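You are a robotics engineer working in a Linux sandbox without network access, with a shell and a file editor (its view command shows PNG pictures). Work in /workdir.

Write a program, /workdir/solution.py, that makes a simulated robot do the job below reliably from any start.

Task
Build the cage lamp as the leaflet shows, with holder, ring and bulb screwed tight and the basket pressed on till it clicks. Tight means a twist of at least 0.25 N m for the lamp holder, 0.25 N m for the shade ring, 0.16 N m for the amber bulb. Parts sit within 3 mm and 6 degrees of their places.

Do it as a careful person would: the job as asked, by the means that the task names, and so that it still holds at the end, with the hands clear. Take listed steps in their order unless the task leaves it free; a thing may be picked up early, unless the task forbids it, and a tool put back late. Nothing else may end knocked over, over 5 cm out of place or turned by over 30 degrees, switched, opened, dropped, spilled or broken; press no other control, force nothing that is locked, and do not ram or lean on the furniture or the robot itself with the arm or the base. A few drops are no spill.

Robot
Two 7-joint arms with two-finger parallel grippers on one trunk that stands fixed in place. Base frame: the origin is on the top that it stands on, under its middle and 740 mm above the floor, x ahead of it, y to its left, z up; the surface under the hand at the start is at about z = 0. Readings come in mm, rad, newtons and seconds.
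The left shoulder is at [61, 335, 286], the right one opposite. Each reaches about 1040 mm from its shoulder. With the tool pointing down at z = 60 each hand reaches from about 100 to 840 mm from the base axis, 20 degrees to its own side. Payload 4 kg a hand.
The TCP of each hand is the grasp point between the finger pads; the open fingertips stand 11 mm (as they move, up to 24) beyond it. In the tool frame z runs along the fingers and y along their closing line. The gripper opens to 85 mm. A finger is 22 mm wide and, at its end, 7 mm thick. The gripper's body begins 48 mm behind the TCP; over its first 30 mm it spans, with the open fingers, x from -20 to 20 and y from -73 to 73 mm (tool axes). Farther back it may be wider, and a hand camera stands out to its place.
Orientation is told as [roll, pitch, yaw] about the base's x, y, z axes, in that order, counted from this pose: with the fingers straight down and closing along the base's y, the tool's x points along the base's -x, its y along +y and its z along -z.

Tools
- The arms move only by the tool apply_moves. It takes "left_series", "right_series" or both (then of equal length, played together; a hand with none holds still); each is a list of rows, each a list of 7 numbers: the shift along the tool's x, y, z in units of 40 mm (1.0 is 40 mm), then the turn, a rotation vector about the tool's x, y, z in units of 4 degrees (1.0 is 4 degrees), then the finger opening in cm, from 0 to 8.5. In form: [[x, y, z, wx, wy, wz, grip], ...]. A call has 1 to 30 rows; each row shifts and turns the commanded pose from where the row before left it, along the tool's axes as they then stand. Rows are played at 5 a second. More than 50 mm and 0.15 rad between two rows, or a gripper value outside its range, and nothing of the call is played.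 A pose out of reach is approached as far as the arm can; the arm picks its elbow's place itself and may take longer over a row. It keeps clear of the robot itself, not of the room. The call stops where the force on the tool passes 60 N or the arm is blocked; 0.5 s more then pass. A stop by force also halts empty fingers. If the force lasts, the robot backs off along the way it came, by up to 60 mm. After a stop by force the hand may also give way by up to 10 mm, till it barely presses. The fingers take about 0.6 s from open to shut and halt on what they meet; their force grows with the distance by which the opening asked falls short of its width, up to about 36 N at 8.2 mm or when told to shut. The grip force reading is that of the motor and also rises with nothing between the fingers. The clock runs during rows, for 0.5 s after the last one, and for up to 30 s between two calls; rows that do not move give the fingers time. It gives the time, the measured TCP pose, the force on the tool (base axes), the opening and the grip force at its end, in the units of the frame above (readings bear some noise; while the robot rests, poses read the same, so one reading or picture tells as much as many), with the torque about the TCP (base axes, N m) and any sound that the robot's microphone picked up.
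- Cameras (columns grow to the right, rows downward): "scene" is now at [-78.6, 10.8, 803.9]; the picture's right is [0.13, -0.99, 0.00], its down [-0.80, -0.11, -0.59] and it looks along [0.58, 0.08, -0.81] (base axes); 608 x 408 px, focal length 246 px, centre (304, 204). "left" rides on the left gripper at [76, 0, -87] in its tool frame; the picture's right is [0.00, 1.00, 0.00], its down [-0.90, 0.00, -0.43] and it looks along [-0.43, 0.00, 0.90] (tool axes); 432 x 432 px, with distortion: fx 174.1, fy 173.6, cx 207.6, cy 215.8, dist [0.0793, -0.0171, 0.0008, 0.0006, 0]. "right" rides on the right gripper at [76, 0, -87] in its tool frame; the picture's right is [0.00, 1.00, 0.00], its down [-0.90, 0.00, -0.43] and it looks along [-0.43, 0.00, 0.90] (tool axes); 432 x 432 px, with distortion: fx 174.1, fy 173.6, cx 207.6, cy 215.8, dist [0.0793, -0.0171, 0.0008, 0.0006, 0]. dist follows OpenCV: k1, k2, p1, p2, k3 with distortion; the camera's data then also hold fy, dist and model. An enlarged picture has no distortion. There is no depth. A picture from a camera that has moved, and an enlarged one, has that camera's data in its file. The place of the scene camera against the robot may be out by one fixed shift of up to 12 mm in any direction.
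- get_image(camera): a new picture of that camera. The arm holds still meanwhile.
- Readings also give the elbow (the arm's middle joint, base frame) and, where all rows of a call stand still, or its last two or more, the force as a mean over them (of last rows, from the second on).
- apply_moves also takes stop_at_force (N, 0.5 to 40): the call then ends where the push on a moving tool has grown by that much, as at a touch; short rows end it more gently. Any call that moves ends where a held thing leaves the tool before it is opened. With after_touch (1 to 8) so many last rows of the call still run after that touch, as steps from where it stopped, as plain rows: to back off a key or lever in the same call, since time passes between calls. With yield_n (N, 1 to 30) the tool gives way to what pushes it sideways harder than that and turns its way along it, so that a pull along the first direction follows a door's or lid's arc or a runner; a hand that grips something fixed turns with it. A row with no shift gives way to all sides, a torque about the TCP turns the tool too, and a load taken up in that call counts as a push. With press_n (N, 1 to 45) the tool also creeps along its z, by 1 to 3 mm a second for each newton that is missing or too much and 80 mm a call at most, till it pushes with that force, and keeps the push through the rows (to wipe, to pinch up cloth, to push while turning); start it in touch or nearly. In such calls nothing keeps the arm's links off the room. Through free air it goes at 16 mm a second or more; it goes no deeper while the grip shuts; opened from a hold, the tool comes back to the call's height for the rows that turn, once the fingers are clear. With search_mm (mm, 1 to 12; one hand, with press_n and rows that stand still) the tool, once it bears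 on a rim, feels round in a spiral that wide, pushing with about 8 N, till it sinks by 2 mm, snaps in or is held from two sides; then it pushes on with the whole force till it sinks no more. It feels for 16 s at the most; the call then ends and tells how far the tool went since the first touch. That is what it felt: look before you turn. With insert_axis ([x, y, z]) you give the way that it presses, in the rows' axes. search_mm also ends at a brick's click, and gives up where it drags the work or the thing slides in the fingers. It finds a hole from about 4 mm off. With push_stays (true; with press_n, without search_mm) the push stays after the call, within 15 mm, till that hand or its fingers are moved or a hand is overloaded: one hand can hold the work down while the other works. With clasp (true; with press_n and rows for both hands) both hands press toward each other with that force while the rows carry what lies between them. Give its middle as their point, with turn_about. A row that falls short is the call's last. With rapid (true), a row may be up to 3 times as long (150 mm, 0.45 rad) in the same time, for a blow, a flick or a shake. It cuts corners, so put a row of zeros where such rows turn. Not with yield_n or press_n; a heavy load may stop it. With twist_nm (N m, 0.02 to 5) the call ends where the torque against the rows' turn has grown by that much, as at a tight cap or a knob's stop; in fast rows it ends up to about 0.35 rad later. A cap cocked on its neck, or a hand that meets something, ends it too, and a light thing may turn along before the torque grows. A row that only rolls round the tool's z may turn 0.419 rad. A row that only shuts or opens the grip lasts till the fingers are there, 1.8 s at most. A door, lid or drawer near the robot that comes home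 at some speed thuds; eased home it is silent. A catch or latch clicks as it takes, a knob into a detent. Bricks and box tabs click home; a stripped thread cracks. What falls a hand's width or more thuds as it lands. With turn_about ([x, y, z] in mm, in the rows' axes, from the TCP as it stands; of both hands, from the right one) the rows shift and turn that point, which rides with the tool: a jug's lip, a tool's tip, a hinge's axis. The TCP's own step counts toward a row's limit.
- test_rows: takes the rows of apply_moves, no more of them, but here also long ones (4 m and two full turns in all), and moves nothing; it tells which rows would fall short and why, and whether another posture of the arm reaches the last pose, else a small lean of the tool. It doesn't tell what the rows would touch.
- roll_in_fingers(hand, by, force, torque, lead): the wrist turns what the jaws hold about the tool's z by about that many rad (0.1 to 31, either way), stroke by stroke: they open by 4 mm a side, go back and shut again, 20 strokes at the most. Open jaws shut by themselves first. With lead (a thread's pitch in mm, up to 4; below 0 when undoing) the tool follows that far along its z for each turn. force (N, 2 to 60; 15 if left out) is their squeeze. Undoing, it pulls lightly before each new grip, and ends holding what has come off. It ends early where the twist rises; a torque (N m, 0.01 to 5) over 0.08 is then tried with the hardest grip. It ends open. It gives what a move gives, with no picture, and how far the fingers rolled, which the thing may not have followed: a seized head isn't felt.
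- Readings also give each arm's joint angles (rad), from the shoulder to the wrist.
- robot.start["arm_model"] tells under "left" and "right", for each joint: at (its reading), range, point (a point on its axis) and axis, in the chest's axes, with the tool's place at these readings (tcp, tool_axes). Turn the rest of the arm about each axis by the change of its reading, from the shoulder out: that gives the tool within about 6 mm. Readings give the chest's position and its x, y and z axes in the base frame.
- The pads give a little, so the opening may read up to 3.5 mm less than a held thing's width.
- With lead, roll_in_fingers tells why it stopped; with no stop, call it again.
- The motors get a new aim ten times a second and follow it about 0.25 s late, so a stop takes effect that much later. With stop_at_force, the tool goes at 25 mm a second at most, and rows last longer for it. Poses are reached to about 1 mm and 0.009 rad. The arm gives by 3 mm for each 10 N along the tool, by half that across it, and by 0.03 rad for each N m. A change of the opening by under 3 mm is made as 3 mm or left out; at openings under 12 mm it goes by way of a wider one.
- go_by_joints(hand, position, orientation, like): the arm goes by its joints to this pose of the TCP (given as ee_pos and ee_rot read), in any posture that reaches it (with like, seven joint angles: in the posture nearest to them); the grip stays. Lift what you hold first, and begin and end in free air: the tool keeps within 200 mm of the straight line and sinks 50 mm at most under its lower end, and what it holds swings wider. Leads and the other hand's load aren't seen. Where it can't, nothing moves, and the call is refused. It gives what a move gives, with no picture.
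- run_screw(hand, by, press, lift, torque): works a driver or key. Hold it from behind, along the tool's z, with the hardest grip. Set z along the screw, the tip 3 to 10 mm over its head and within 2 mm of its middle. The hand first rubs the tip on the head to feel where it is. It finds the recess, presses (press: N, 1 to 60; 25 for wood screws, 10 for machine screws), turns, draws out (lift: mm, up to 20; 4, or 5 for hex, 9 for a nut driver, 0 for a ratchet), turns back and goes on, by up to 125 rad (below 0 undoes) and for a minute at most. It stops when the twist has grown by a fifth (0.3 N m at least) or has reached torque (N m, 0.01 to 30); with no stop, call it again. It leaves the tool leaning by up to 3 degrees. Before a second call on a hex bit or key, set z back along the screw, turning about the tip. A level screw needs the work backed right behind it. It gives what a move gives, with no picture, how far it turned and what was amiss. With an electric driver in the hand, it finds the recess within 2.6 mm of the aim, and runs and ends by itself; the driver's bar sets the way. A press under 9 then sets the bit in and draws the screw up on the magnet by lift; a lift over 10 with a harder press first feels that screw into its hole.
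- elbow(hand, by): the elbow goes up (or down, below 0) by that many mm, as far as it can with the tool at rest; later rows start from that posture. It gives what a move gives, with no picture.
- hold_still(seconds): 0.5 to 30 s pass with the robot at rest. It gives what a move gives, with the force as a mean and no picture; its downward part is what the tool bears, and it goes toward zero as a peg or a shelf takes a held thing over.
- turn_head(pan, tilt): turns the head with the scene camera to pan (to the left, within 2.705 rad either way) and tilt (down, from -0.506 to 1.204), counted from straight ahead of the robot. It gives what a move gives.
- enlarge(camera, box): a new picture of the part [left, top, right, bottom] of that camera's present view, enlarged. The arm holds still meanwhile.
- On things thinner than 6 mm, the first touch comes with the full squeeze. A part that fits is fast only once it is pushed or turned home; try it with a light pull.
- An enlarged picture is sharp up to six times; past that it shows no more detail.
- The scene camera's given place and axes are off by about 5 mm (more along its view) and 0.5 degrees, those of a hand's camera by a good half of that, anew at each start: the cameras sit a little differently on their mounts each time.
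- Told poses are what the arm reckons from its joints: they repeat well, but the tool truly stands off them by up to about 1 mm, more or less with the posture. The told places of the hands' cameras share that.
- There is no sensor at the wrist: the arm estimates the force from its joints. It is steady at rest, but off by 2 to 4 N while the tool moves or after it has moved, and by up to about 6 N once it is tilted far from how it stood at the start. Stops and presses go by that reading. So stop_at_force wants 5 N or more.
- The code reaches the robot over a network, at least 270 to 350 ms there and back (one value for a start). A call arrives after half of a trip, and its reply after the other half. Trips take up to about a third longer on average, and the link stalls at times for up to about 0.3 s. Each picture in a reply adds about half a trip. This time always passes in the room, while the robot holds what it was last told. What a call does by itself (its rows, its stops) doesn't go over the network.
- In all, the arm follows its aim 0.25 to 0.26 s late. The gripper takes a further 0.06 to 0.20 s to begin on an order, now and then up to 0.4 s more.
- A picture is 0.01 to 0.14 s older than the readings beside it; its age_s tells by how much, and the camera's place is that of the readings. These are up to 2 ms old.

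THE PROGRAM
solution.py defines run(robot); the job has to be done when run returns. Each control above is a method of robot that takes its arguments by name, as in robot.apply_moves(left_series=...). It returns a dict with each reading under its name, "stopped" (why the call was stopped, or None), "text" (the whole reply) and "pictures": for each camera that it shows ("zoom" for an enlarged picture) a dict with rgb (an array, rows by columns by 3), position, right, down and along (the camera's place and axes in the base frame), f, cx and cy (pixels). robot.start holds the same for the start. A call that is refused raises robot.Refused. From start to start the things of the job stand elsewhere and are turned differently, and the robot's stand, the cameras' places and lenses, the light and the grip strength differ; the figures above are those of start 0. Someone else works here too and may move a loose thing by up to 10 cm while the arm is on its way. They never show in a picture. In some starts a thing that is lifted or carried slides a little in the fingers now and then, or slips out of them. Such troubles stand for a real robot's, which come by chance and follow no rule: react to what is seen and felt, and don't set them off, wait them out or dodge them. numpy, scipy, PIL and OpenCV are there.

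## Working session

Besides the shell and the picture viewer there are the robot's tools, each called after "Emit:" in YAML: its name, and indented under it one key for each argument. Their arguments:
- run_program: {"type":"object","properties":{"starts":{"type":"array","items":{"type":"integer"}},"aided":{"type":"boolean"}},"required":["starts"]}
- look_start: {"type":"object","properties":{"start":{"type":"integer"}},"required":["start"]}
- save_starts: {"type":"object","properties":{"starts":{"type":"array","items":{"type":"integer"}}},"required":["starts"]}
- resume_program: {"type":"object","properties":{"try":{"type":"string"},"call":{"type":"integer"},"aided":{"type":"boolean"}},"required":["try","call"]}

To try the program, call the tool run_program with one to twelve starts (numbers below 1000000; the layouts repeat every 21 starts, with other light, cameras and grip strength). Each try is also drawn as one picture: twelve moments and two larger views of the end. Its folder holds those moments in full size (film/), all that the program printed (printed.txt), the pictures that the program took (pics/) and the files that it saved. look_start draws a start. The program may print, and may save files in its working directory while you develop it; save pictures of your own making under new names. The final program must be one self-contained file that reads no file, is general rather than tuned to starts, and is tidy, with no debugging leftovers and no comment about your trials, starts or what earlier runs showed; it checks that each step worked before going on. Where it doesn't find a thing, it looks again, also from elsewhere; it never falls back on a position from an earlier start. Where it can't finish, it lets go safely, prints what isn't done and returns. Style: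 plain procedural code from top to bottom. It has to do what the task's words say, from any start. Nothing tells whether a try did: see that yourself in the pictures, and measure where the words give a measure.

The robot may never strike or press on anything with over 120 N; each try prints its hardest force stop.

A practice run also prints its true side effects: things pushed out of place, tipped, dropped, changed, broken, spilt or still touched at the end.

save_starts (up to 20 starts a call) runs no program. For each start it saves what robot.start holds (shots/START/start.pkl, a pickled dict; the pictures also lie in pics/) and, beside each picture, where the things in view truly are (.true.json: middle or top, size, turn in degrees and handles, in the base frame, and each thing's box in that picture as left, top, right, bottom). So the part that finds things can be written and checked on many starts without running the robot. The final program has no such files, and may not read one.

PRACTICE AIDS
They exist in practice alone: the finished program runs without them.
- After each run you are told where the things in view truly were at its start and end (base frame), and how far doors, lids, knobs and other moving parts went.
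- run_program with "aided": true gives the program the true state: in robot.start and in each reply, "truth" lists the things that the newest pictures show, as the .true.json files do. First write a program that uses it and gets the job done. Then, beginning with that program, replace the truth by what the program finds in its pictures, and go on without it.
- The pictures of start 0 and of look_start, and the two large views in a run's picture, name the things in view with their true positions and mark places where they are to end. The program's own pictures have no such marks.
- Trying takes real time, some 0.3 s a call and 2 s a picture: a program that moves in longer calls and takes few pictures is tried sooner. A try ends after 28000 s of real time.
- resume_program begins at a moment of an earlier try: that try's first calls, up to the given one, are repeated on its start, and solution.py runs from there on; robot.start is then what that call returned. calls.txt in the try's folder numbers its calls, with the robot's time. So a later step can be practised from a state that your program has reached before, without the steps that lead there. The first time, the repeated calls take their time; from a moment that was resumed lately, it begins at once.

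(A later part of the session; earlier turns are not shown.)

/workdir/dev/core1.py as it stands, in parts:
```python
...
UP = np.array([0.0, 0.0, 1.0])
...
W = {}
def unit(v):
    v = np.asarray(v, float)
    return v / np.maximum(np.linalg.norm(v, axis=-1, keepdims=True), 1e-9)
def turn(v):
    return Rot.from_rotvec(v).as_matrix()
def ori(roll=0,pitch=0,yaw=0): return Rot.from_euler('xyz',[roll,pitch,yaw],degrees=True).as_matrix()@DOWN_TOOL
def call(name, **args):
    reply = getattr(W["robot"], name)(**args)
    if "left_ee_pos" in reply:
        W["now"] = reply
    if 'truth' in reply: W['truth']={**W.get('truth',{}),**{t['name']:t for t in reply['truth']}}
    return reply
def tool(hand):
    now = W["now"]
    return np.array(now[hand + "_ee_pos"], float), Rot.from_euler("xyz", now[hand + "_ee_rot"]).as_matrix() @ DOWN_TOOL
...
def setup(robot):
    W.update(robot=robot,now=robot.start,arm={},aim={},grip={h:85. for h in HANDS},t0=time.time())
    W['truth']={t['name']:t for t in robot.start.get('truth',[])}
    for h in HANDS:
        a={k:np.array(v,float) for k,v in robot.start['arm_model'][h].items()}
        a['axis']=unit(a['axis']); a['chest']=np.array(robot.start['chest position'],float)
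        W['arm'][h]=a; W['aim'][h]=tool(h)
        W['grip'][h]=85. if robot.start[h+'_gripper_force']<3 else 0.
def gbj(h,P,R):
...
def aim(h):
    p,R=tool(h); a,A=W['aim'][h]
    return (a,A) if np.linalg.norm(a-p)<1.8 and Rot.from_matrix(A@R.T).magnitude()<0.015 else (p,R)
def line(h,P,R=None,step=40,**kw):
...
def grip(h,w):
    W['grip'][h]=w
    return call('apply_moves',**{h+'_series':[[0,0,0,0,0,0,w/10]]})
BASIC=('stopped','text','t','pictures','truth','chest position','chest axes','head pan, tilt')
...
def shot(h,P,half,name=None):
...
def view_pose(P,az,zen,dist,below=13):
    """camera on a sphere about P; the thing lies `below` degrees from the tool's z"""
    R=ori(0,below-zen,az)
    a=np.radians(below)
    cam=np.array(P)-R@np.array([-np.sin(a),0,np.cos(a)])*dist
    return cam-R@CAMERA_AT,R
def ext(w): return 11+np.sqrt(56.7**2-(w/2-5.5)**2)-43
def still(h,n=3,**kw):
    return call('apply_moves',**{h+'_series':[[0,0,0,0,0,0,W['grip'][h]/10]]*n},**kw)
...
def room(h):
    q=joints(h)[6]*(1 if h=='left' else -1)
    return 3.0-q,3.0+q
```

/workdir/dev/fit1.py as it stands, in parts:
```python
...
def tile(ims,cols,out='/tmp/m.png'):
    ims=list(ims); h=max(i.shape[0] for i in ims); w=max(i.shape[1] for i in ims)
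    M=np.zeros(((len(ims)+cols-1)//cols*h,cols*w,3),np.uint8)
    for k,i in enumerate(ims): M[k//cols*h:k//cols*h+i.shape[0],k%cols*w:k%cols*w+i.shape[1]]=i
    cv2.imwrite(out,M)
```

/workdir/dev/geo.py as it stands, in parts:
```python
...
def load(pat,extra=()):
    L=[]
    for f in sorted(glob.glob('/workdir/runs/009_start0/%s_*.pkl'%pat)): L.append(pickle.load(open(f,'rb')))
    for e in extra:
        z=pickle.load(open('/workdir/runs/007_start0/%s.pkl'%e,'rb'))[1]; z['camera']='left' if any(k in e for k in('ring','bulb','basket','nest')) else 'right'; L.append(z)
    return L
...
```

View /workdir/start0/pics/000_scene.png

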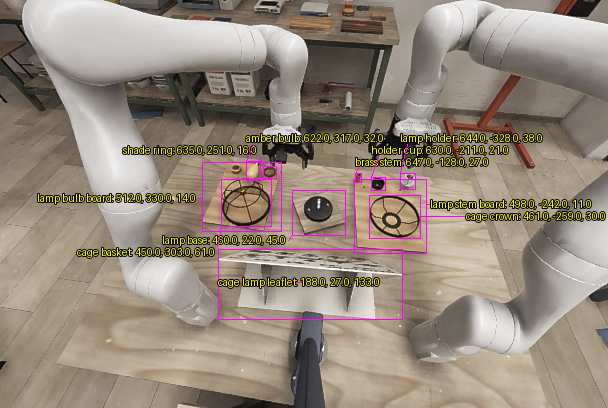

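```bash
cd /workdir && cat > /tmp/v.py <<'E'
import sys; sys.path.insert(0,'dev')
from fit1 import *
P=pickle.load(open('runs/012_start12/survey.pkl','rb'))
for p in P: print(p['rgb'].shape,p['f'],p['cx'],p['cy'],p['position'])
tile([p['rgb'][:,:,::-1] for p in P],2)
E
python3 /tmp/v.py; cat dev/geo.py | head -30
```

```text
(408, 608, 3) 261.2 304.0 204.0 [-78.3   0.  803.6]
(408, 608, 3) 721.9 480.9 340.8 [-78.3   0.  803.6]
(408, 608, 3) 721.9 129.9 340.8 [-78.3   0.  803.6]
(408, 608, 3) 721.9 527.9 103.1 [-78.3   0.  803.6]
(408, 608, 3) 721.9 82.9 103.1 [-78.3   0.  803.6]
import sys; sys.path.insert(0,'/workdir/dev')
from fit1 import *
import json,os
def load(pat,extra=()):
    L=[]
    for f in sorted(glob.glob('/workdir/runs/009_start0/%s_*.pkl'%pat)): L.append(pickle.load(open(f,'rb')))
    for e in extra:
        z=pickle.load(open('/workdir/runs/007_start0/%s.pkl'%e,'rb'))[1]; z['camera']='left' if any(k in e for k in('ring','bulb','basket','nest')) else 'right'; L.append(z)
    return L
DEF={
'base':(dict(R=55,z0=20,z1=40,c=1.5,r=5,zr=88,rt=4),lambda R,z0,z1,c,r,zr,rt:[[(0,z0),(R,z0),(R,z1-c),(R-c,z1),(r,z1),(r,zr),(rt,90),(0,90)]],[460,22,0],[0,0,1],load('base',['A_lamp_base'])),
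'stem':(dict(R=10,r=5.6,rc=6.7,c=1.2),lambda R,r,rc,c:[[(rc,0),(R,0),(R,36),(rc,36),(r,36-c),(r,c)]],[647,-128,9],[0,0,1],load('stem',['A_brass_stem','B_brass_stem'])),
'cup':(dict(R=26,r=23.5,h=5.5,f=2,H=23),lambda R,r,h,f,H:[[(h,0),(R,0),(R,H),(r,H),(r,f),(h,f)]],[630,-211,9],[0,0,1],load('cup',['A_holder_cup','B_holder_cup'])),
'holder':(dict(R0=19.5,z1=24,z2=27,RF=27.5,R=20,z3=55,rt=18.3,rc=15.3,r=14,c=1.5,zf=32,H=58),lambda R0,z1,z2,RF,R,z3,rt,rc,r,c,zf,H:[[(0,0),(R0,0),(R0,z1),(RF,z1),(RF,z2),(R,z2),(R,z3),(rt,H),(rc,H),(r,H-c),(r,zf),(4,zf),(0,zf)]],[644,-328,9],[0,0,1],load('holder',['A_lamp_holder','B_lamp_holder'])),
'ring':(dict(R=26.7,r=20.3,rc=21.3,c=1.2,H=13),lambda R,r,rc,c,H:[[(rc,0),(R,0),(R,H),(rc,H),(r,H-c),(r,c)]],[635,251,9],[0,0,1],load('ring',['A_shade_ring'])),
'crown':(dict(r=20.8,R=34,t=2.5,r1=83,r2=86,z1=31,z2=44),lambda r,R,t,r1,r2,z1,z2:[[(r,0),(R,0),(R,t),(r,t)],[(r1,z1),(r2,z1),(r2,z2),(r1,z2)]],[461,-259,9],[0,0,1],load('crown',['A_cage_crown'])),
'basket':(dict(r1=83,r2=90,z1=11,rh=70,zh=82,w=2,rk=11,zk=82,H=104,c=2),lambda r1,r2,z1,rh,zh,w,rk,zk,H,c:[[(r1,0),(r2,0),(r2,z1),(r1,z1)],[(rh+w*np.cos(a),zh+w*np.sin(a)) for a in np.arange(12)*np.pi/6],[(0,zk),(rk,zk),(rk,H-c),(rk-c,H),(0,H)]],[450,303,9],[0,0,1],load('basket',['A_cage_basket'])),
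'bulb':(dict(r0=5,z1=5,rc=13,z2=25,rn=13.3,z3=35,z4=58,R=22.5,z5=82,r6=19,z6=92,r7=11,z7=97.5),lambda r0,z1,rc,z2,rn,z3,z4,R,z5,r6,z6,r7,z7:[[(0,0),(r0,0),(rc,z1),(rc,z2),(rn,z3),(R,z4),(R,z5),(r6,z6),(r7,z7),(0,99)]],[622+49.3,317-4,31.5],[-1,.085,0],load('bulb',['A_amber_bulb','B_bulb'])),
}
def frame(u):
    u=unit(u); x=unit(np.cross([0,1,0.01],u)); return np.c_[x,np.cross(u,x),u]
FIX=pickle.load(open('/tmp/fix.pkl','rb')) if os.path.exists('/tmp/fix.pkl') else {'left':np.zeros(6),'right':np.zeros(6)}
def solve(name,cal=False,Ls=(14,10,8,6,5,4,3,3)):
    par,fn,pos,u,pics=DEF[name]; keys=list(par); x0=np.array([par[k] for k in keys],float); n=len(keys)
    R0=frame(u); X=np.r_[x0,np.zeros(5),FIX['left'],FIX['right'],np.zeros(3*len(pics))]; X0=X.copy()
    sig=np.r_[np.full(n,3.),[3,3,.2 if name!='bulb' else 1],[.003,.003] if name!='bulb' else [.05,.05],np.tile([3,3,3,.005,.005,.005] if cal else [.3,.3,.3,1e-3,1e-3,1e-3],2),np.full(3*len(pics),.5)]
    def un(X,k):
        fx=X[n+5:n+11] if pics[k]['camera']=='left' else X[n+11:n+17]
        return np.array(pos)+X[n:n+3]+X[n+17+3*k:n+20+3*k],R0@turn([X[n+3],X[n+4],0]),fx
    def pts(loops,ID):
```

View /tmp/m.png

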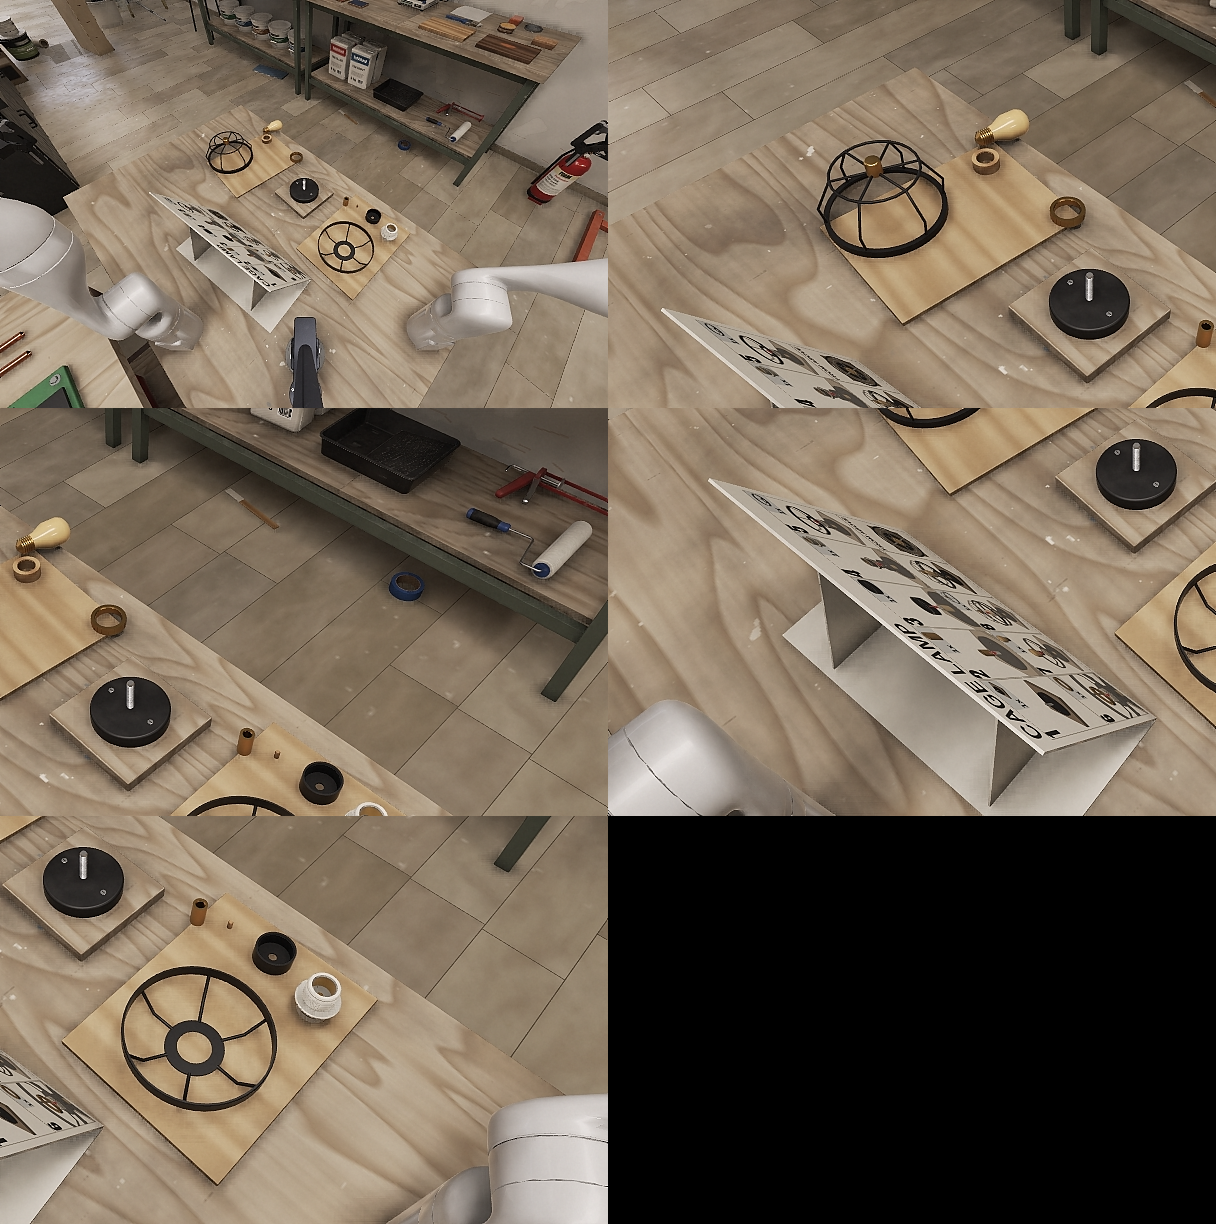

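```bash
cd /workdir && cat > dev/e2.py <<'E'
import os
V={0:0,42:1,63:2,84:3}.get(int(os.getcwd().split('start')[-1]),0)
def T(n): return [t for k,t in W['truth'].items() if k.endswith(n)][0]
def C(n): return np.array(T(n)['centre'],float)
def peek(*names,pic=None,half=80,z=130):
    sc=W['robot'].start['pictures']['scene']
    v=np.array([sc['right'],sc['down'],sc['along']])@(np.array([460,22,z])-sc['position']); u=v[:2]/v[2]*sc['f']+[sc['cx'],sc['cy']]
    if pic: shot(W['eye'],[460,22,z],half,pic)
    else: call('get_image',camera=W['eye'])
    print('   TRUE',' '.join('%s %s y%d t%d'%(n,T(n)['centre'],T(n)['yaw'],T(n)['tilt']) for n in names))
def say(tag,h,r):
    ex={k:v for k,v in r.items() if k not in BASIC and not k.startswith(('left_','right_','stopped')) and 'joints allow' not in k}
    print(tag,'t',r['t'],r[h+'_ee_pos'],'yaw %.1f'%np.degrees(r[h+'_ee_rot'][2]),'F',r[h+'_wrist_force'],'Mz',r[h+'_moment'][2],'w',r[h+'_gripper_width'],r[h+'_gripper_force'],(r['stopped'] or '')[:260],ex or '')
def rows(h,rs,**kw):
    p,R=W['aim'][h]
    r=call('apply_moves',**{h+'_series':[[0,0,dz/40,0,0,float(np.degrees(a)/4),w/10] for dz,a,w in rs]},**kw)
    W['grip'][h]=rs[-1][2]
    W['aim'][h]=(p+R[:,2]*sum(x[0] for x in rs),R@turn([0,0,sum(x[1] for x in rs)]))
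    return r
def pick(h,name,dxy,tip,H,w,yaw,safe):
    for k in range(3):
        call('get_image',camera='scene')
        c=C(name); R=ori(0,0,yaw); xy=c[:2]+dxy
        gbj(h,[*xy,safe],R); W['grip'][h]=min(85,w+20)
        line(h,[*xy,9+tip+ext(w)],R); grip(h,0); r=line(h,[*xy,safe],R); say('lift '+name,h,r)
        if not r['stopped'] and r[h+'_gripper_width']>w-4: return tip+ext(w)
def put(h,name,dxy,off,z0,z1,safe):
    peek('base'); B=C('base')[:2]+dxy; R=aim(h)[1]
    gbj(h,[*B,safe],R); line(h,[*B,z0+off]); r=line(h,[*B,z1+off],stop_at_force=8); say('ins %s bottom %.1f'%(name,tool(h)[0][2]-off),h,r)
def screw(h,name,w,pitch,tip,H,push,lim):
    for k in range(14):
        grip(h,w+9); peek(name,'base','crown',pic=name+str(k))
        c=C(name); P=np.array([c[0],c[1],c[2]-H/2+tip+ext(w)])
        W['aim'][h]=tool(h); R=ori(0,0,np.degrees(W['now'][h+'_ee_rot'][2])); line(h,P,R)
        b=room(h)[1]-.1; n=int(np.ceil(b/.41)); r=rows(h,[(0,-b/n,w+9)]*n+[(0,0,0)]*3); say('grip',h,r)
        a=min(5.5,room(h)[0]-.1); n=int(np.ceil(a/.4))
        r=rows(h,[(push,0,0)]+[(pitch*a/n/6.283,a/n,0)]*n,twist_nm=lim); say('fwd%d'%k,h,r)
        if r['stopped']:
            W['aim'][h]=tool(h); peek(name,'base')
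            say(' rest',h,still(h,3))
            if room(h)[0]<1.2:
                rows(h,[(0,0,w+9)]*2+[(0,-.4,w+9)]*4+[(0,0,0)]*4); rows(h,[(push,0,0)])
            ms=[]
            for i in range(12):
                r=rows(h,[(0,np.radians(2),0)]*2); ms.append(r[h+'_moment'][2]); say('  step',h,r)
                if i%3==2: peek(name,'base','crown')
                if i==5 and abs(np.mean(ms[-3:]))<lim*.7: break
            m=r[h+'_moment'][2]
            say(' open',h,grip(h,w+9)); say(' open',h,still(h,3))
            if len(ms)>6: break
        else: rows(h,[(-push,0,0)])
    grip(h,w+20); peek(name,'base','crown',pic=name+'E')
def rif(h,name,w,pitch,tip,H,tq):
    grip(h,w+9); peek(name,'base'); c=C(name); P=np.array([c[0],c[1],c[2]-H/2+tip+ext(w)]); W['aim'][h]=tool(h); line(h,P)
    for k in range(6):
        r=call('roll_in_fingers',hand=h,by=12,force=25,torque=tq,lead=pitch); say('rif',h,r); peek(name,'base','crown',pic=name+str(k))
        if r['fingers rolled']<11.5: print(r['text'][:900]); break
    W['grip'][h]=w+20; W['aim'][h]=tool(h); grip(h,w+20)
def up(h,z):
    p,R=tool(h); W['aim'][h]=(p,R); line(h,[p[0],p[1],z])
def run(robot):
    setup(robot); h='right'; W['eye']='left'; Z=np.zeros(2); B=C('base')[:2]
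    p,R=view_pose([*B,130],-90,72,400,15)
    line('left',[450,300,300]); gbj('left',p,R)
    off=pick(h,'stem',Z,17,36,20,-60,170); put(h,'stem',Z,off,94,37,170); grip(h,40); up(h,170)
    off=pick(h,'cup',Z,4,23,52,-60,170); put(h,'cup',Z,off,94,72,170); grip(h,72); up(h,190)
    off=pick(h,'holder',Z,36,58,40,-60,200); put(h,'holder',Z,off,102,72,200)
    if V==3: rif(h,'holder',40,1,36,58,.35)
    else: screw(h,'holder',40,1,36,58,3,.25)
    up(h,230)
    a=np.radians(84-30+180); e=np.array([np.cos(a),np.sin(a)])*87.5
    off=pick(h,'crown',e,27,43,3,-36,240); put(h,'crown',e,off,145,100,240); grip(h,25); up(h,280); peek('crown','holder',pic='crown',half=110)
    gbj('left',[500,300,280],ori(0,0,-90))
    p,R=view_pose([*B,150],90,72,400,15); gbj(h,[450,-300,300],ori(0,0,0)); gbj(h,p,R)
    h='left'; W['eye']='right'
    off=pick(h,'ring',Z,5,13,54,-90,240); put(h,'ring',Z,off,145,110,240); peek('ring',pic='ringon')
    if V==3: rif(h,'ring',54,2.5,6,13,.35)
    else: screw(h,'ring',54,2.5,6,13,3,.25)
    up(h,260)
    call('get_image',camera='scene'); c=C('bulb'); y=np.radians(T('bulb')['yaw']); a=np.array([-np.sin(y),np.cos(y),0]); a*=-np.sign(a[0]); print('bulb',c,a)
    o=c-a*49.5; o[2]=31.6; beta=np.radians(45)
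    def gr(o,a,u):
        z=-(np.cos(beta)*a+np.sin(beta)*u); y=np.cross(a,u); x=np.cross(y,z)
        if x@u<0: x,y=-x,-y
        return o+a*69+z*(10-ext(45)),np.c_[x,y,z]
    P,R=gr(o,a,UP); W['grip'][h]=70
    gbj(h,P+[0,0,200],R); line(h,P-R[:,2]*60); line(h,P); say('grip',h,grip(h,0)); line(h,P+[0,0,200]); peek('base')
    Rb=R; B=C('base')[:2]
    u=unit([-.3,1,0]); P,R=gr(np.array([*B,150]),UP,u)
    if V%2: P=P+[2,-2,0]
    gbj(h,P+[0,0,50],R); line(h,P); peek('bulb',pic='bulb0',z=170)
    r=line(h,P-[0,0,45],stop_at_force=8); say('ins bulb %.1f'%(150+tool(h)[0][2]-P[2]),h,r); peek('bulb',pic='bulb1',z=170)
    grip(h,70); p,R=tool(h); W['aim'][h]=(p,R); line(h,p-R[:,2]*80); peek('bulb',pic='bulb2',z=170)
    gbj(h,[*B,310],ori(0,0,-90)); c=C('bulb'); line(h,[c[0],c[1],c[2]-49.5+60+ext(45)])
    if V==3: rif(h,'bulb',45,3.6,60,99,.24)
    else: screw(h,'bulb',45,3.6,60,99,3,.17)
    up(h,340)
    off=pick(h,'basket',Z,88,104,24,-90,370); put(h,'basket',np.array([0,0]) if V%2==0 else np.array([1.5,1.5]),off,165,135,370); peek('basket','crown',pic='basket0',half=130,z=190)
    W['aim'][h]=tool(h)
    for i in range(10):
        r=rows(h,[(1.5,0,0)]); say(' press',h,r)
    peek('basket','crown',pic='basket1',half=130,z=190)
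    grip(h,50); up(h,370); peek('basket','crown','bulb','ring','holder','base',pic='basket2',half=130,z=190)
E
cat dev/core1.py dev/e2.py > solution.py
```

```text
(no output)
```

Emit:
run_program:
  starts: [0,42,63,84]
  aided: true

```text
start 0: the program ran to its end; ended at 648 s after 421 calls; force stops 0; side effects: cl bulb on the floor; picture: runs/014_start0/film.png
truly, at the start (base frame, mm): lamp base middle [460.0, 22.0, 45.0], turned -64.0 degrees; brass stem middle [647.0, -128.0, 27.0], turned 69.0 degrees; holder cup middle [630.0, -211.0, 21.0], turned 99.0 degrees; cage crown middle [461.0, -259.0, 30.0], turned 84.0 degrees; lamp holder middle [644.0, -328.0, 38.0], turned 93.0 degrees; shade ring middle [635.0, 251.0, 16.0], turned 116.0 degrees; amber bulb middle [622.0, 317.0, 32.0], turned -95.0 degrees; cage basket middle [450.0, 303.0, 61.0], turned -32.0 degrees; cage lamp leaflet middle [188.0, 27.0, 133.0], turned 93.0 degrees; lamp stem board middle [498.0, -242.0, 11.0], turned 93.0 degrees; lamp bulb board middle [512.0, 330.0, 14.0], turned 89.0 degrees
truly, at the end (base frame, mm): lamp base middle [460.0, 29.0, 45.0], turned 39.0 degrees; brass stem middle [460.0, 29.0, 60.0], turned 171.0 degrees; holder cup middle [460.0, 29.0, 89.0], turned -159.0 degrees; cage crown middle [459.0, 29.0, 133.0], turned -150.0 degrees; lamp holder middle [460.0, 29.0, 111.0], turned 164.0 degrees; shade ring middle [460.0, 29.0, 121.0], turned -130.0 degrees; cage basket middle [459.0, 29.0, 200.0], turned -31.0 degrees; lamp stem board middle [498.0, -242.0, 11.0], turned 93.0 degrees; cage lamp leaflet middle [188.0, 27.0, 133.0], turned 93.0 degrees
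4.6  
   TRUE bulb [710.0, 314.0, 23.0] y126 t83 base [460.0, 29.0, 45.0] y39 t0 crown [459.0, 29.0, 133.0] y-150 t0
  step t 603.8 [719.2, 321.3, 52.5] yaw -150.0 F [3.2, -1.6, 2.5] Mz 0.0 w 42.3 34.1  
  step t 605.0 [719.7, 320.9, 53.0] yaw -154.1 F [2.5, -0.4, 0.7] Mz 0.06 w 42.3 33.5  
  step t 606.2 [719.6, 319.9, 53.5] yaw -158.1 F [2.8, -3.4, 1.6] Mz 0.17 w 42.3 33.5  
   TRUE bulb [709.0, 316.0, 25.0] y113 t85 base [460.0, 29.0, 45.0] y39 t0 crown [459.0, 29.0, 133.0] y-150 t0
 open t 608.4 [719.5, 320.2, 53.3] yaw -158.1 F [-1.5, -1.8, -2.7] Mz 0.04 w 54.1 0.1  {'heard': 'thud, thud'}
 open t 609.8 [719.6, 320.2, 53.5] yaw -158.1 F [-1.5, -1.7, -2.6] Mz 0.04 w 54.1 0.1  {'heard': 'thud'}
   TRUE bulb [902.0, 314.0, -717.0] y-107 t90 base [460.0, 29.0, 45.0] y39 t0 crown [459.0, 29.0, 133.0] y-150 t0
lift basket t 625.9 [468.3, 295.6, 370.2] yaw -90.2 F [-0.3, 0.3, -4.3] Mz -0.03 w 23.2 36.0  
   TRUE base [460.0, 29.0, 45.0] y39 t0
ins basket bottom 148.8 t 632.4 [459.2, 29.3, 261.1] yaw -90.1 F [-1.3, 1.1, -3.2] Mz 0.02 w 23.2 35.7 stopped in row 1 (left hand): the force on the tool changed by as much as was asked; the commanded pose now lies on the row's line, as far along as the tool got 
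   TRUE basket [460.0, 29.0, 201.0] y-31 t0 crown [459.0, 29.0, 133.0] y-150 t0
 press t 633.8 [459.4, 29.2, 261.1] yaw -90.2 F [-2.8, 0.8, -0.7] Mz 0.0 w 23.2 35.4  
 press t 634.8 [459.3, 29.2, 261.0] yaw -90.2 F [-1.8, 1.0, 0.9] Mz 0.0 w 23.2 35.7  
 press t 635.8 [459.3, 29.2, 261.0] yaw -90.2 F [-2.2, 1.4, 4.2] Mz -0.01 w 23.2 36.2  
 press t 636.7 [459.5, 29.1, 261.0] yaw -90.2 F [-3.9, 2.0, 6.1] Mz 0.01 w 23.2 35.8  
 press t 637.7 [459.4, 29.1, 260.9] yaw -90.2 F [-3.3, 2.4, 9.2] Mz -0.01 w 23.2 36.0  
 press t 638.7 [459.4, 29.0, 260.9] yaw -90.2 F [-3.6, 2.8, 10.9] Mz -0.01 w 23.2 36.2  
 press t 639.7 [459.5, 28.9, 260.8] yaw -90.2 F [-4.1, 3.2, 13.9] Mz -0.01 w 23.2 35.7  
 press t 640.7 [459.6, 28.5, 260.6] yaw -90.2 F [-4.5, 3.1, 15.4] Mz -0.04 w 23.2 35.4  
 press t 641.6 [459.7, 28.6, 260.5] yaw -90.2 F [-4.8, 2.9, 17.1] Mz -0.02 w 23.2 35.8  
 press t 642.6 [459.0, 29.5, 259.9] yaw -90.2 F [-6.7, 5.2, 20.8] Mz -0.07 w 23.2 36.0  {'heard': 'snap'}
   TRUE basket [459.0, 29.0, 200.0] y-31 t0 crown [459.0, 29.0, 133.0] y-150 t0
   TRUE basket [459.0, 29.0, 200.0] y-31 t0 crown [459.0, 29.0, 133.0] y-150 t0 bulb [902.0, 314.0, -717.0] y-107 t90 ring [460.0, 29.0, 121.0] y-130 t0 holder [460.0, 29.0, 111.0] y164 t0 base [460.0, 29.0, 45.0] y39 t0

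start 42: the program ran to its end; ended at 880 s after 526 calls; force stops 0; side effects: cl bulb on the floor; picture: runs/014_start42/film.png
truly, at the start (base frame, mm): lamp base middle [460.0, 22.0, 45.0], turned -64.0 degrees; brass stem middle [647.0, -128.0, 27.0], turned 69.0 degrees; holder cup middle [630.0, -211.0, 21.0], turned 99.0 degrees; cage crown middle [461.0, -259.0, 30.0], turned 84.0 degrees; lamp holder middle [644.0, -328.0, 38.0], turned 93.0 degrees; shade ring middle [635.0, 251.0, 16.0], turned 116.0 degrees; amber bulb middle [622.0, 317.0, 32.0], turned -95.0 degrees; cage basket middle [450.0, 303.0, 61.0], turned -32.0 degrees; lamp stem board middle [498.0, -242.0, 11.0], turned 93.0 degrees; cage lamp leaflet middle [188.0, 27.0, 133.0], turned 93.0 degrees; lamp bulb board middle [512.0, 330.0, 14.0], turned 89.0 degrees
truly, at the end (base frame, mm): lamp base middle [456.0, 21.0, 45.0], turned 146.0 degrees; brass stem middle [456.0, 21.0, 60.0], turned -80.0 degrees; holder cup middle [455.0, 21.0, 89.0], turned -51.0 degrees; cage crown middle [456.0, 21.0, 133.0], turned 38.0 degrees; lamp holder middle [456.0, 21.0, 111.0], turned -91.0 degrees; shade ring middle [456.0, 21.0, 121.0], turned 59.0 degrees; amber bulb middle [1473.0, 801.0, -719.0], turned 12.0 degrees; cage basket middle [456.0, 21.0, 200.0], turned -32.0 degrees; lamp stem board middle [498.0, -242.0, 11.0], turned 93.0 degrees; cage lamp leaflet middle [188.0, 27.0, 133.0], turned 93.0 degrees
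w -32.3 F [-2.0, 0.5, 1.0] Mz 0.01 w 0.0 29.3  
   TRUE bulb [1473.0, 801.0, -719.0] y12 t79 base [456.0, 21.0, 45.0] y146 t0 crown [456.0, 21.0, 133.0] y38 t0
  step t 836.9 [801.9, 286.5, -80.0] yaw -36.4 F [-3.1, 0.9, 2.7] Mz -0.03 w 0.0 29.2  
  step t 838.1 [801.9, 286.3, -79.8] yaw -40.1 F [-1.6, 1.8, 0.8] Mz 0.08 w 0.0 28.9  
  step t 839.3 [801.8, 285.8, -79.8] yaw -44.3 F [-2.3, 3.5, 1.3] Mz -0.03 w 0.0 29.0  
   TRUE bulb [1473.0, 801.0, -719.0] y12 t79 base [456.0, 21.0, 45.0] y146 t0 crown [456.0, 21.0, 133.0] y38 t0
 open t 841.3 [801.7, 286.7, -79.9] yaw -44.2 F [-0.2, -0.6, 1.2] Mz 0.12 w 54.9 0.1  
 open t 842.7 [801.8, 286.7, -79.9] yaw -44.2 F [-0.2, -0.6, 1.2] Mz 0.08 w 54.9 0.0  
   TRUE bulb [1473.0, 801.0, -719.0] y12 t79 base [456.0, 21.0, 45.0] y146 t0 crown [456.0, 21.0, 133.0] y38 t0
lift basket t 859.4 [471.3, 293.9, 370.1] yaw -89.8 F [0.2, 2.6, 0.9] Mz -0.11 w 23.1 35.8  
   TRUE base [456.0, 21.0, 45.0] y146 t0
ins basket bottom 150.0 t 866.0 [456.5, 21.8, 262.3] yaw -90.2 F [-3.3, -0.9, 2.1] Mz -0.15 w 23.1 36.5 stopped in row 1 (left hand): the force on the tool changed by as much as was asked; the commanded pose now lies on the row's line, as far along as the tool got 
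   TRUE basket [457.0, 22.0, 202.0] y-32 t1 crown [456.0, 21.0, 133.0] y38 t0
 press t 867.5 [456.5, 21.6, 261.9] yaw -90.2 F [-6.3, -0.8, 3.9] Mz -0.05 w 23.1 35.8  
 press t 868.5 [456.3, 21.5, 261.8] yaw -90.2 F [-6.5, -0.7, 5.4] Mz -0.03 w 23.1 35.5  
 press t 869.5 [455.9, 21.7, 261.6] yaw -90.2 F [-6.6, -0.5, 6.9] Mz -0.05 w 23.1 36.4  
 press t 870.5 [456.1, 21.6, 261.5] yaw -90.2 F [-8.1, 0.0, 8.8] Mz -0.05 w 23.1 36.2  
 press t 871.5 [455.7, 21.5, 261.3] yaw -90.2 F [-6.1, -1.0, 11.6] Mz -0.09 w 23.1 36.0  
 press t 872.5 [456.0, 21.4, 261.2] yaw -90.2 F [-7.3, -0.1, 13.2] Mz -0.07 w 23.1 35.7  
 press t 873.5 [455.9, 21.4, 261.2] yaw -90.2 F [-6.3, 0.2, 15.0] Mz -0.06 w 23.1 36.0  
 press t 874.5 [456.4, 21.0, 260.9] yaw -90.2 F [-6.8, 0.6, 16.6] Mz -0.04 w 23.1 35.6  
 press t 875.4 [455.2, 21.2, 260.1] yaw -90.3 F [-7.5, 3.5, 18.4] Mz 0.15 w 23.1 35.5  {'heard': 'snap'}
 press t 876.4 [455.2, 21.2, 260.1] yaw -90.3 F [-7.8, 4.1, 21.2] Mz 0.16 w 23.1 35.5  
   TRUE basket [456.0, 21.0, 200.0] y-32 t0 crown [456.0, 21.0, 133.0] y38 t0
   TRUE basket [456.0, 21.0, 200.0] y-32 t0 crown [456.0, 21.0, 133.0] y38 t0 bulb [1473.0, 801.0, -719.0] y12 t79 ring [456.0, 21.0, 121.0] y59 t0 holder [456.0, 21.0, 111.0] y-91 t0 base [456.0, 21.0, 45.0] y146 t0

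start 63: the program crashed; ended at 58 s after 30 calls; force stops 0; side effects: none; picture: runs/014_start63/film.png
truly, at the start (base frame, mm): lamp base middle [460.0, 22.0, 45.0], turned -64.0 degrees; brass stem middle [647.0, -128.0, 27.0], turned 69.0 degrees; holder cup middle [630.0, -211.0, 21.0], turned 99.0 degrees; cage crown middle [461.0, -259.0, 30.0], turned 84.0 degrees; lamp holder middle [644.0, -328.0, 38.0], turned 93.0 degrees; shade ring middle [635.0, 251.0, 16.0], turned 116.0 degrees; amber bulb middle [622.0, 317.0, 32.0], turned -95.0 degrees; cage basket middle [450.0, 303.0, 61.0], turned -32.0 degrees; lamp stem board middle [498.0, -242.0, 11.0], turned 93.0 degrees; cage lamp leaflet middle [188.0, 27.0, 133.0], turned 93.0 degrees; lamp bulb board middle [512.0, 330.0, 14.0], turned 89.0 degrees
truly, at the end (base frame, mm): lamp base middle [460.0, 22.0, 45.0], turned -64.0 degrees; brass stem middle [460.0, 22.0, 60.0], turned 72.0 degrees; holder cup middle [624.0, -220.0, 21.0], turned 112.0 degrees; cage crown middle [461.0, -259.0, 30.0], turned 84.0 degrees; lamp holder middle [644.0, -328.0, 38.0], turned 93.0 degrees; shade ring middle [635.0, 251.0, 16.0], turned 116.0 degrees; amber bulb middle [622.0, 317.0, 32.0], turned -95.0 degrees; cage basket middle [450.0, 303.0, 61.0], turned -32.0 degrees; lamp bulb board middle [512.0, 330.0, 14.0], turned 89.0 degrees; cage lamp leaflet middle [188.0, 27.0, 133.0], turned 93.0 degrees; lamp stem board middle [498.0, -242.0, 11.0], turned 93.0 degrees
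lift stem t 23.2 [647.0, -128.4, 169.6] yaw -60.0 F [-0.4, 0.8, -0.8] Mz 0.09 w 19.5 38.9  
   TRUE base [460.0, 22.0, 45.0] y-64 t0
ins stem bottom 42.2 t 30.4 [460.0, 22.6, 83.7] yaw -60.0 F [-0.3, 0.3, 1.0] Mz 0.02 w 19.5 38.5 stopped in row 2 (right hand): the force on the tool changed by as much as was asked; the commanded pose now lies on the row's line, as far along as the tool got 
lift cup t 41.4 [629.9, -210.9, 168.3] yaw -59.9 F [0.9, 0.6, -0.3] Mz 0.1 w 0.0 31.0 stopped in row 4 (right hand): the held thing left the tool; the commanded pose is now the measured one 
lift cup t 47.9 [626.6, -214.5, 170.7] yaw -60.0 F [0.1, 0.1, 0.2] Mz 0.07 w 3.9 2.9 stopped in row 4 (right hand): the held thing left the tool; the commanded pose is now the measured one 
lift cup t 54.6 [629.3, -217.1, 168.6] yaw -59.9 F [0.2, -0.1, 0.0] Mz -0.1 w 0.0 30.7 stopped in row 4 (right hand): the held thing left the tool; the commanded pose is now the measured one 
   TRUE base [460.0, 22.0, 45.0] y-64 t0
Traceback (most recent call last):
  File "solution.py", line 202, in run
    off=pick(h,'cup',Z,4,23,52,-60,170); put(h,'cup',Z,off,94,72,170); grip(h,72); up(h,190)
                                         ~~~^^^^^^^^^^^^^^^^^^^^^^^^^
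  File "solution.py", line 165, in put
    gbj(h,[*B,safe],R); line(h,[*B,z0+off]); r=line(h,[*B,z1+off],stop_at_force=8); say('ins %s bottom %.1f'%(name,tool(h)[0][2]-off),h,r)
                                   ~~^~~~
TypeError: unsupported operand type(s) for +: 'int' and 'NoneType'

start 84: the program crashed; ended at 99 s after 55 calls; force stops 0; side effects: cl holder broken; picture: runs/014_start84/film.png
truly, at the start (base frame, mm): lamp base middle [460.0, 22.0, 45.0], turned -64.0 degrees; brass stem middle [647.0, -128.0, 27.0], turned 69.0 degrees; holder cup middle [630.0, -211.0, 21.0], turned 99.0 degrees; cage crown middle [461.0, -259.0, 30.0], turned 84.0 degrees; lamp holder middle [644.0, -328.0, 38.0], turned 93.0 degrees; shade ring middle [635.0, 251.0, 16.0], turned 116.0 degrees; amber bulb middle [622.0, 317.0, 32.0], turned -95.0 degrees; cage basket middle [450.0, 303.0, 61.0], turned -32.0 degrees; lamp stem board middle [498.0, -242.0, 11.0], turned 93.0 degrees; lamp bulb board middle [512.0, 330.0, 14.0], turned 89.0 degrees; cage lamp leaflet middle [188.0, 27.0, 133.0], turned 93.0 degrees
truly, at the end (base frame, mm): lamp base middle [460.0, 22.0, 45.0], turned -64.0 degrees; brass stem middle [460.0, 22.0, 60.0], turned 69.0 degrees; holder cup middle [460.0, 22.0, 90.0], turned 99.0 degrees; cage crown middle [461.0, -259.0, 30.0], turned 84.0 degrees; shade ring middle [635.0, 251.0, 16.0], turned 116.0 degrees; amber bulb middle [622.0, 317.0, 32.0], turned -95.0 degrees; cage basket middle [450.0, 303.0, 61.0], turned -32.0 degrees; lamp bulb board middle [512.0, 330.0, 14.0], turned 89.0 degrees; cage lamp leaflet middle [188.0, 27.0, 133.0], turned 93.0 degrees; lamp stem board middle [498.0, -242.0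, 11.0], turned 93.0 degrees
lift stem t 19.5 [647.2, -128.0, 170.2] yaw -60.3 F [1.2, -0.8, -1.3] Mz -0.08 w 19.6 31.8  
   TRUE base [460.0, 22.0, 45.0] y-64 t0
ins stem bottom 42.1 t 26.5 [460.2, 22.3, 83.6] yaw -60.2 F [0.7, -0.5, 1.6] Mz 0.03 w 19.6 32.1 stopped in row 2 (right hand): the force on the tool changed by as much as was asked; the commanded pose now lies on the row's line, as far along as the tool got 
lift cup t 37.4 [629.7, -211.5, 170.1] yaw -60.1 F [1.6, -1.0, -0.8] Mz 0.02 w 51.2 31.7  
   TRUE base [460.0, 22.0, 45.0] y-64 t0
ins cup bottom 77.7 t 43.7 [460.0, 22.2, 102.6] yaw -60.1 F [0.7, -1.0, 1.8] Mz 0.01 w 51.2 31.5 stopped in row 1 (right hand): the force on the tool changed by as much as was asked; the commanded pose now lies on the row's line, as far along as the tool got 
lift holder t 55.7 [643.9, -328.2, 199.7] yaw -60.1 F [0.9, -0.6, -1.2] Mz 0.06 w 0.0 20.4 stopped in row 4 (right hand): the held thing left the tool; the commanded pose is now the measured one 
lift holder t 62.4 [649.3, -323.8, 193.7] yaw -60.1 F [0.4, 0.2, 0.2] Mz -0.09 w 0.0 25.7 stopped in row 4 (right hand): the held thing left the tool; the commanded pose is now the measured one 
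no ik [ 729. 9502.  200.] [10216.25858877 10232.2083803  10353.04491412 10553.05453414]
lift holder t 93.6 [634.7, 123.6, 182.4] yaw -59.9 F [0.4, 0.0, 0.0] Mz -0.12 w 0.0 23.6  {'right hand out of reach, approached as far as the arm can': 'row 1 (row 1: joint 4 at its end (1 is at the shoulder); short by 36.0 mm and 0.0 rad)'}
   TRUE base [460.0, 22.0, 45.0] y-64 t0
Traceback (most recent call last):
  File "solution.py", line 203, in run
    off=pick(h,'holder',Z,36,58,40,-60,200); put(h,'holder',Z,off,102,72,200)
                                             ~~~^^^^^^^^^^^^^^^^^^^^^^^^^^^^^
  File "solution.py", line 165, in put
    gbj(h,[*B,safe],R); line(h,[*B,z0+off]); r=line(h,[*B,z1+off],stop_at_force=8); say('ins %s bottom %.1f'%(name,tool(h)[0][2]-off),h,r)
                                   ~~^~~~
TypeError: unsupported operand type(s) for +: 'int' and 'NoneType'
```

```bash
cd /workdir; ls runs/014_start63 runs/014_start63/film; cat runs/014_start63/calls.txt | tail -22; cat runs/014_start84/calls.txt | sed -n 20,40p
```

```text
runs/014_start63:
calls.txt
film
film.png
pics
printed.txt
solution.py

runs/014_start63/film:
00_0s.png
01_15s.png
02_15s.png
03_20s.png
04_26s.png
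05_32s.png
06_40s.png
07_42s.png
08_48s.png
09_48s.png
10_55s.png
11_58s.png
9 26.0 s go_by_joints
10 27.0 s apply_moves
11 30.4 s apply_moves
12 31.8 s apply_moves
13 33.1 s apply_moves
14 33.5 s get_image
15 36.2 s go_by_joints
16 37.8 s apply_moves
17 39.7 s apply_moves
18 41.4 s apply_moves
19 41.7 s get_image
20 42.9 s go_by_joints
21 44.5 s apply_moves
22 46.2 s apply_moves
23 47.9 s apply_moves
24 48.1 s get_image
25 49.3 s go_by_joints
26 50.9 s apply_moves
27 52.8 s apply_moves
28 54.6 s apply_moves
29 54.9 s get_image
30 57.6 s go_by_joints
20 40.6 s go_by_joints
21 41.8 s apply_moves
22 43.7 s apply_moves
23 45.1 s apply_moves
24 46.7 s apply_moves
25 47.0 s get_image
26 50.5 s go_by_joints
27 52.1 s apply_moves
28 54.0 s apply_moves
29 55.7 s apply_moves
30 56.0 s get_image
31 57.3 s go_by_joints
32 59.0 s apply_moves
33 60.9 s apply_moves
34 62.4 s apply_moves
35 62.7 s get_image
36 66.3 s apply_moves
37 67.9 s apply_moves
38 69.5 s apply_moves
39 71.1 s apply_moves
40 72.7 s apply_moves
```

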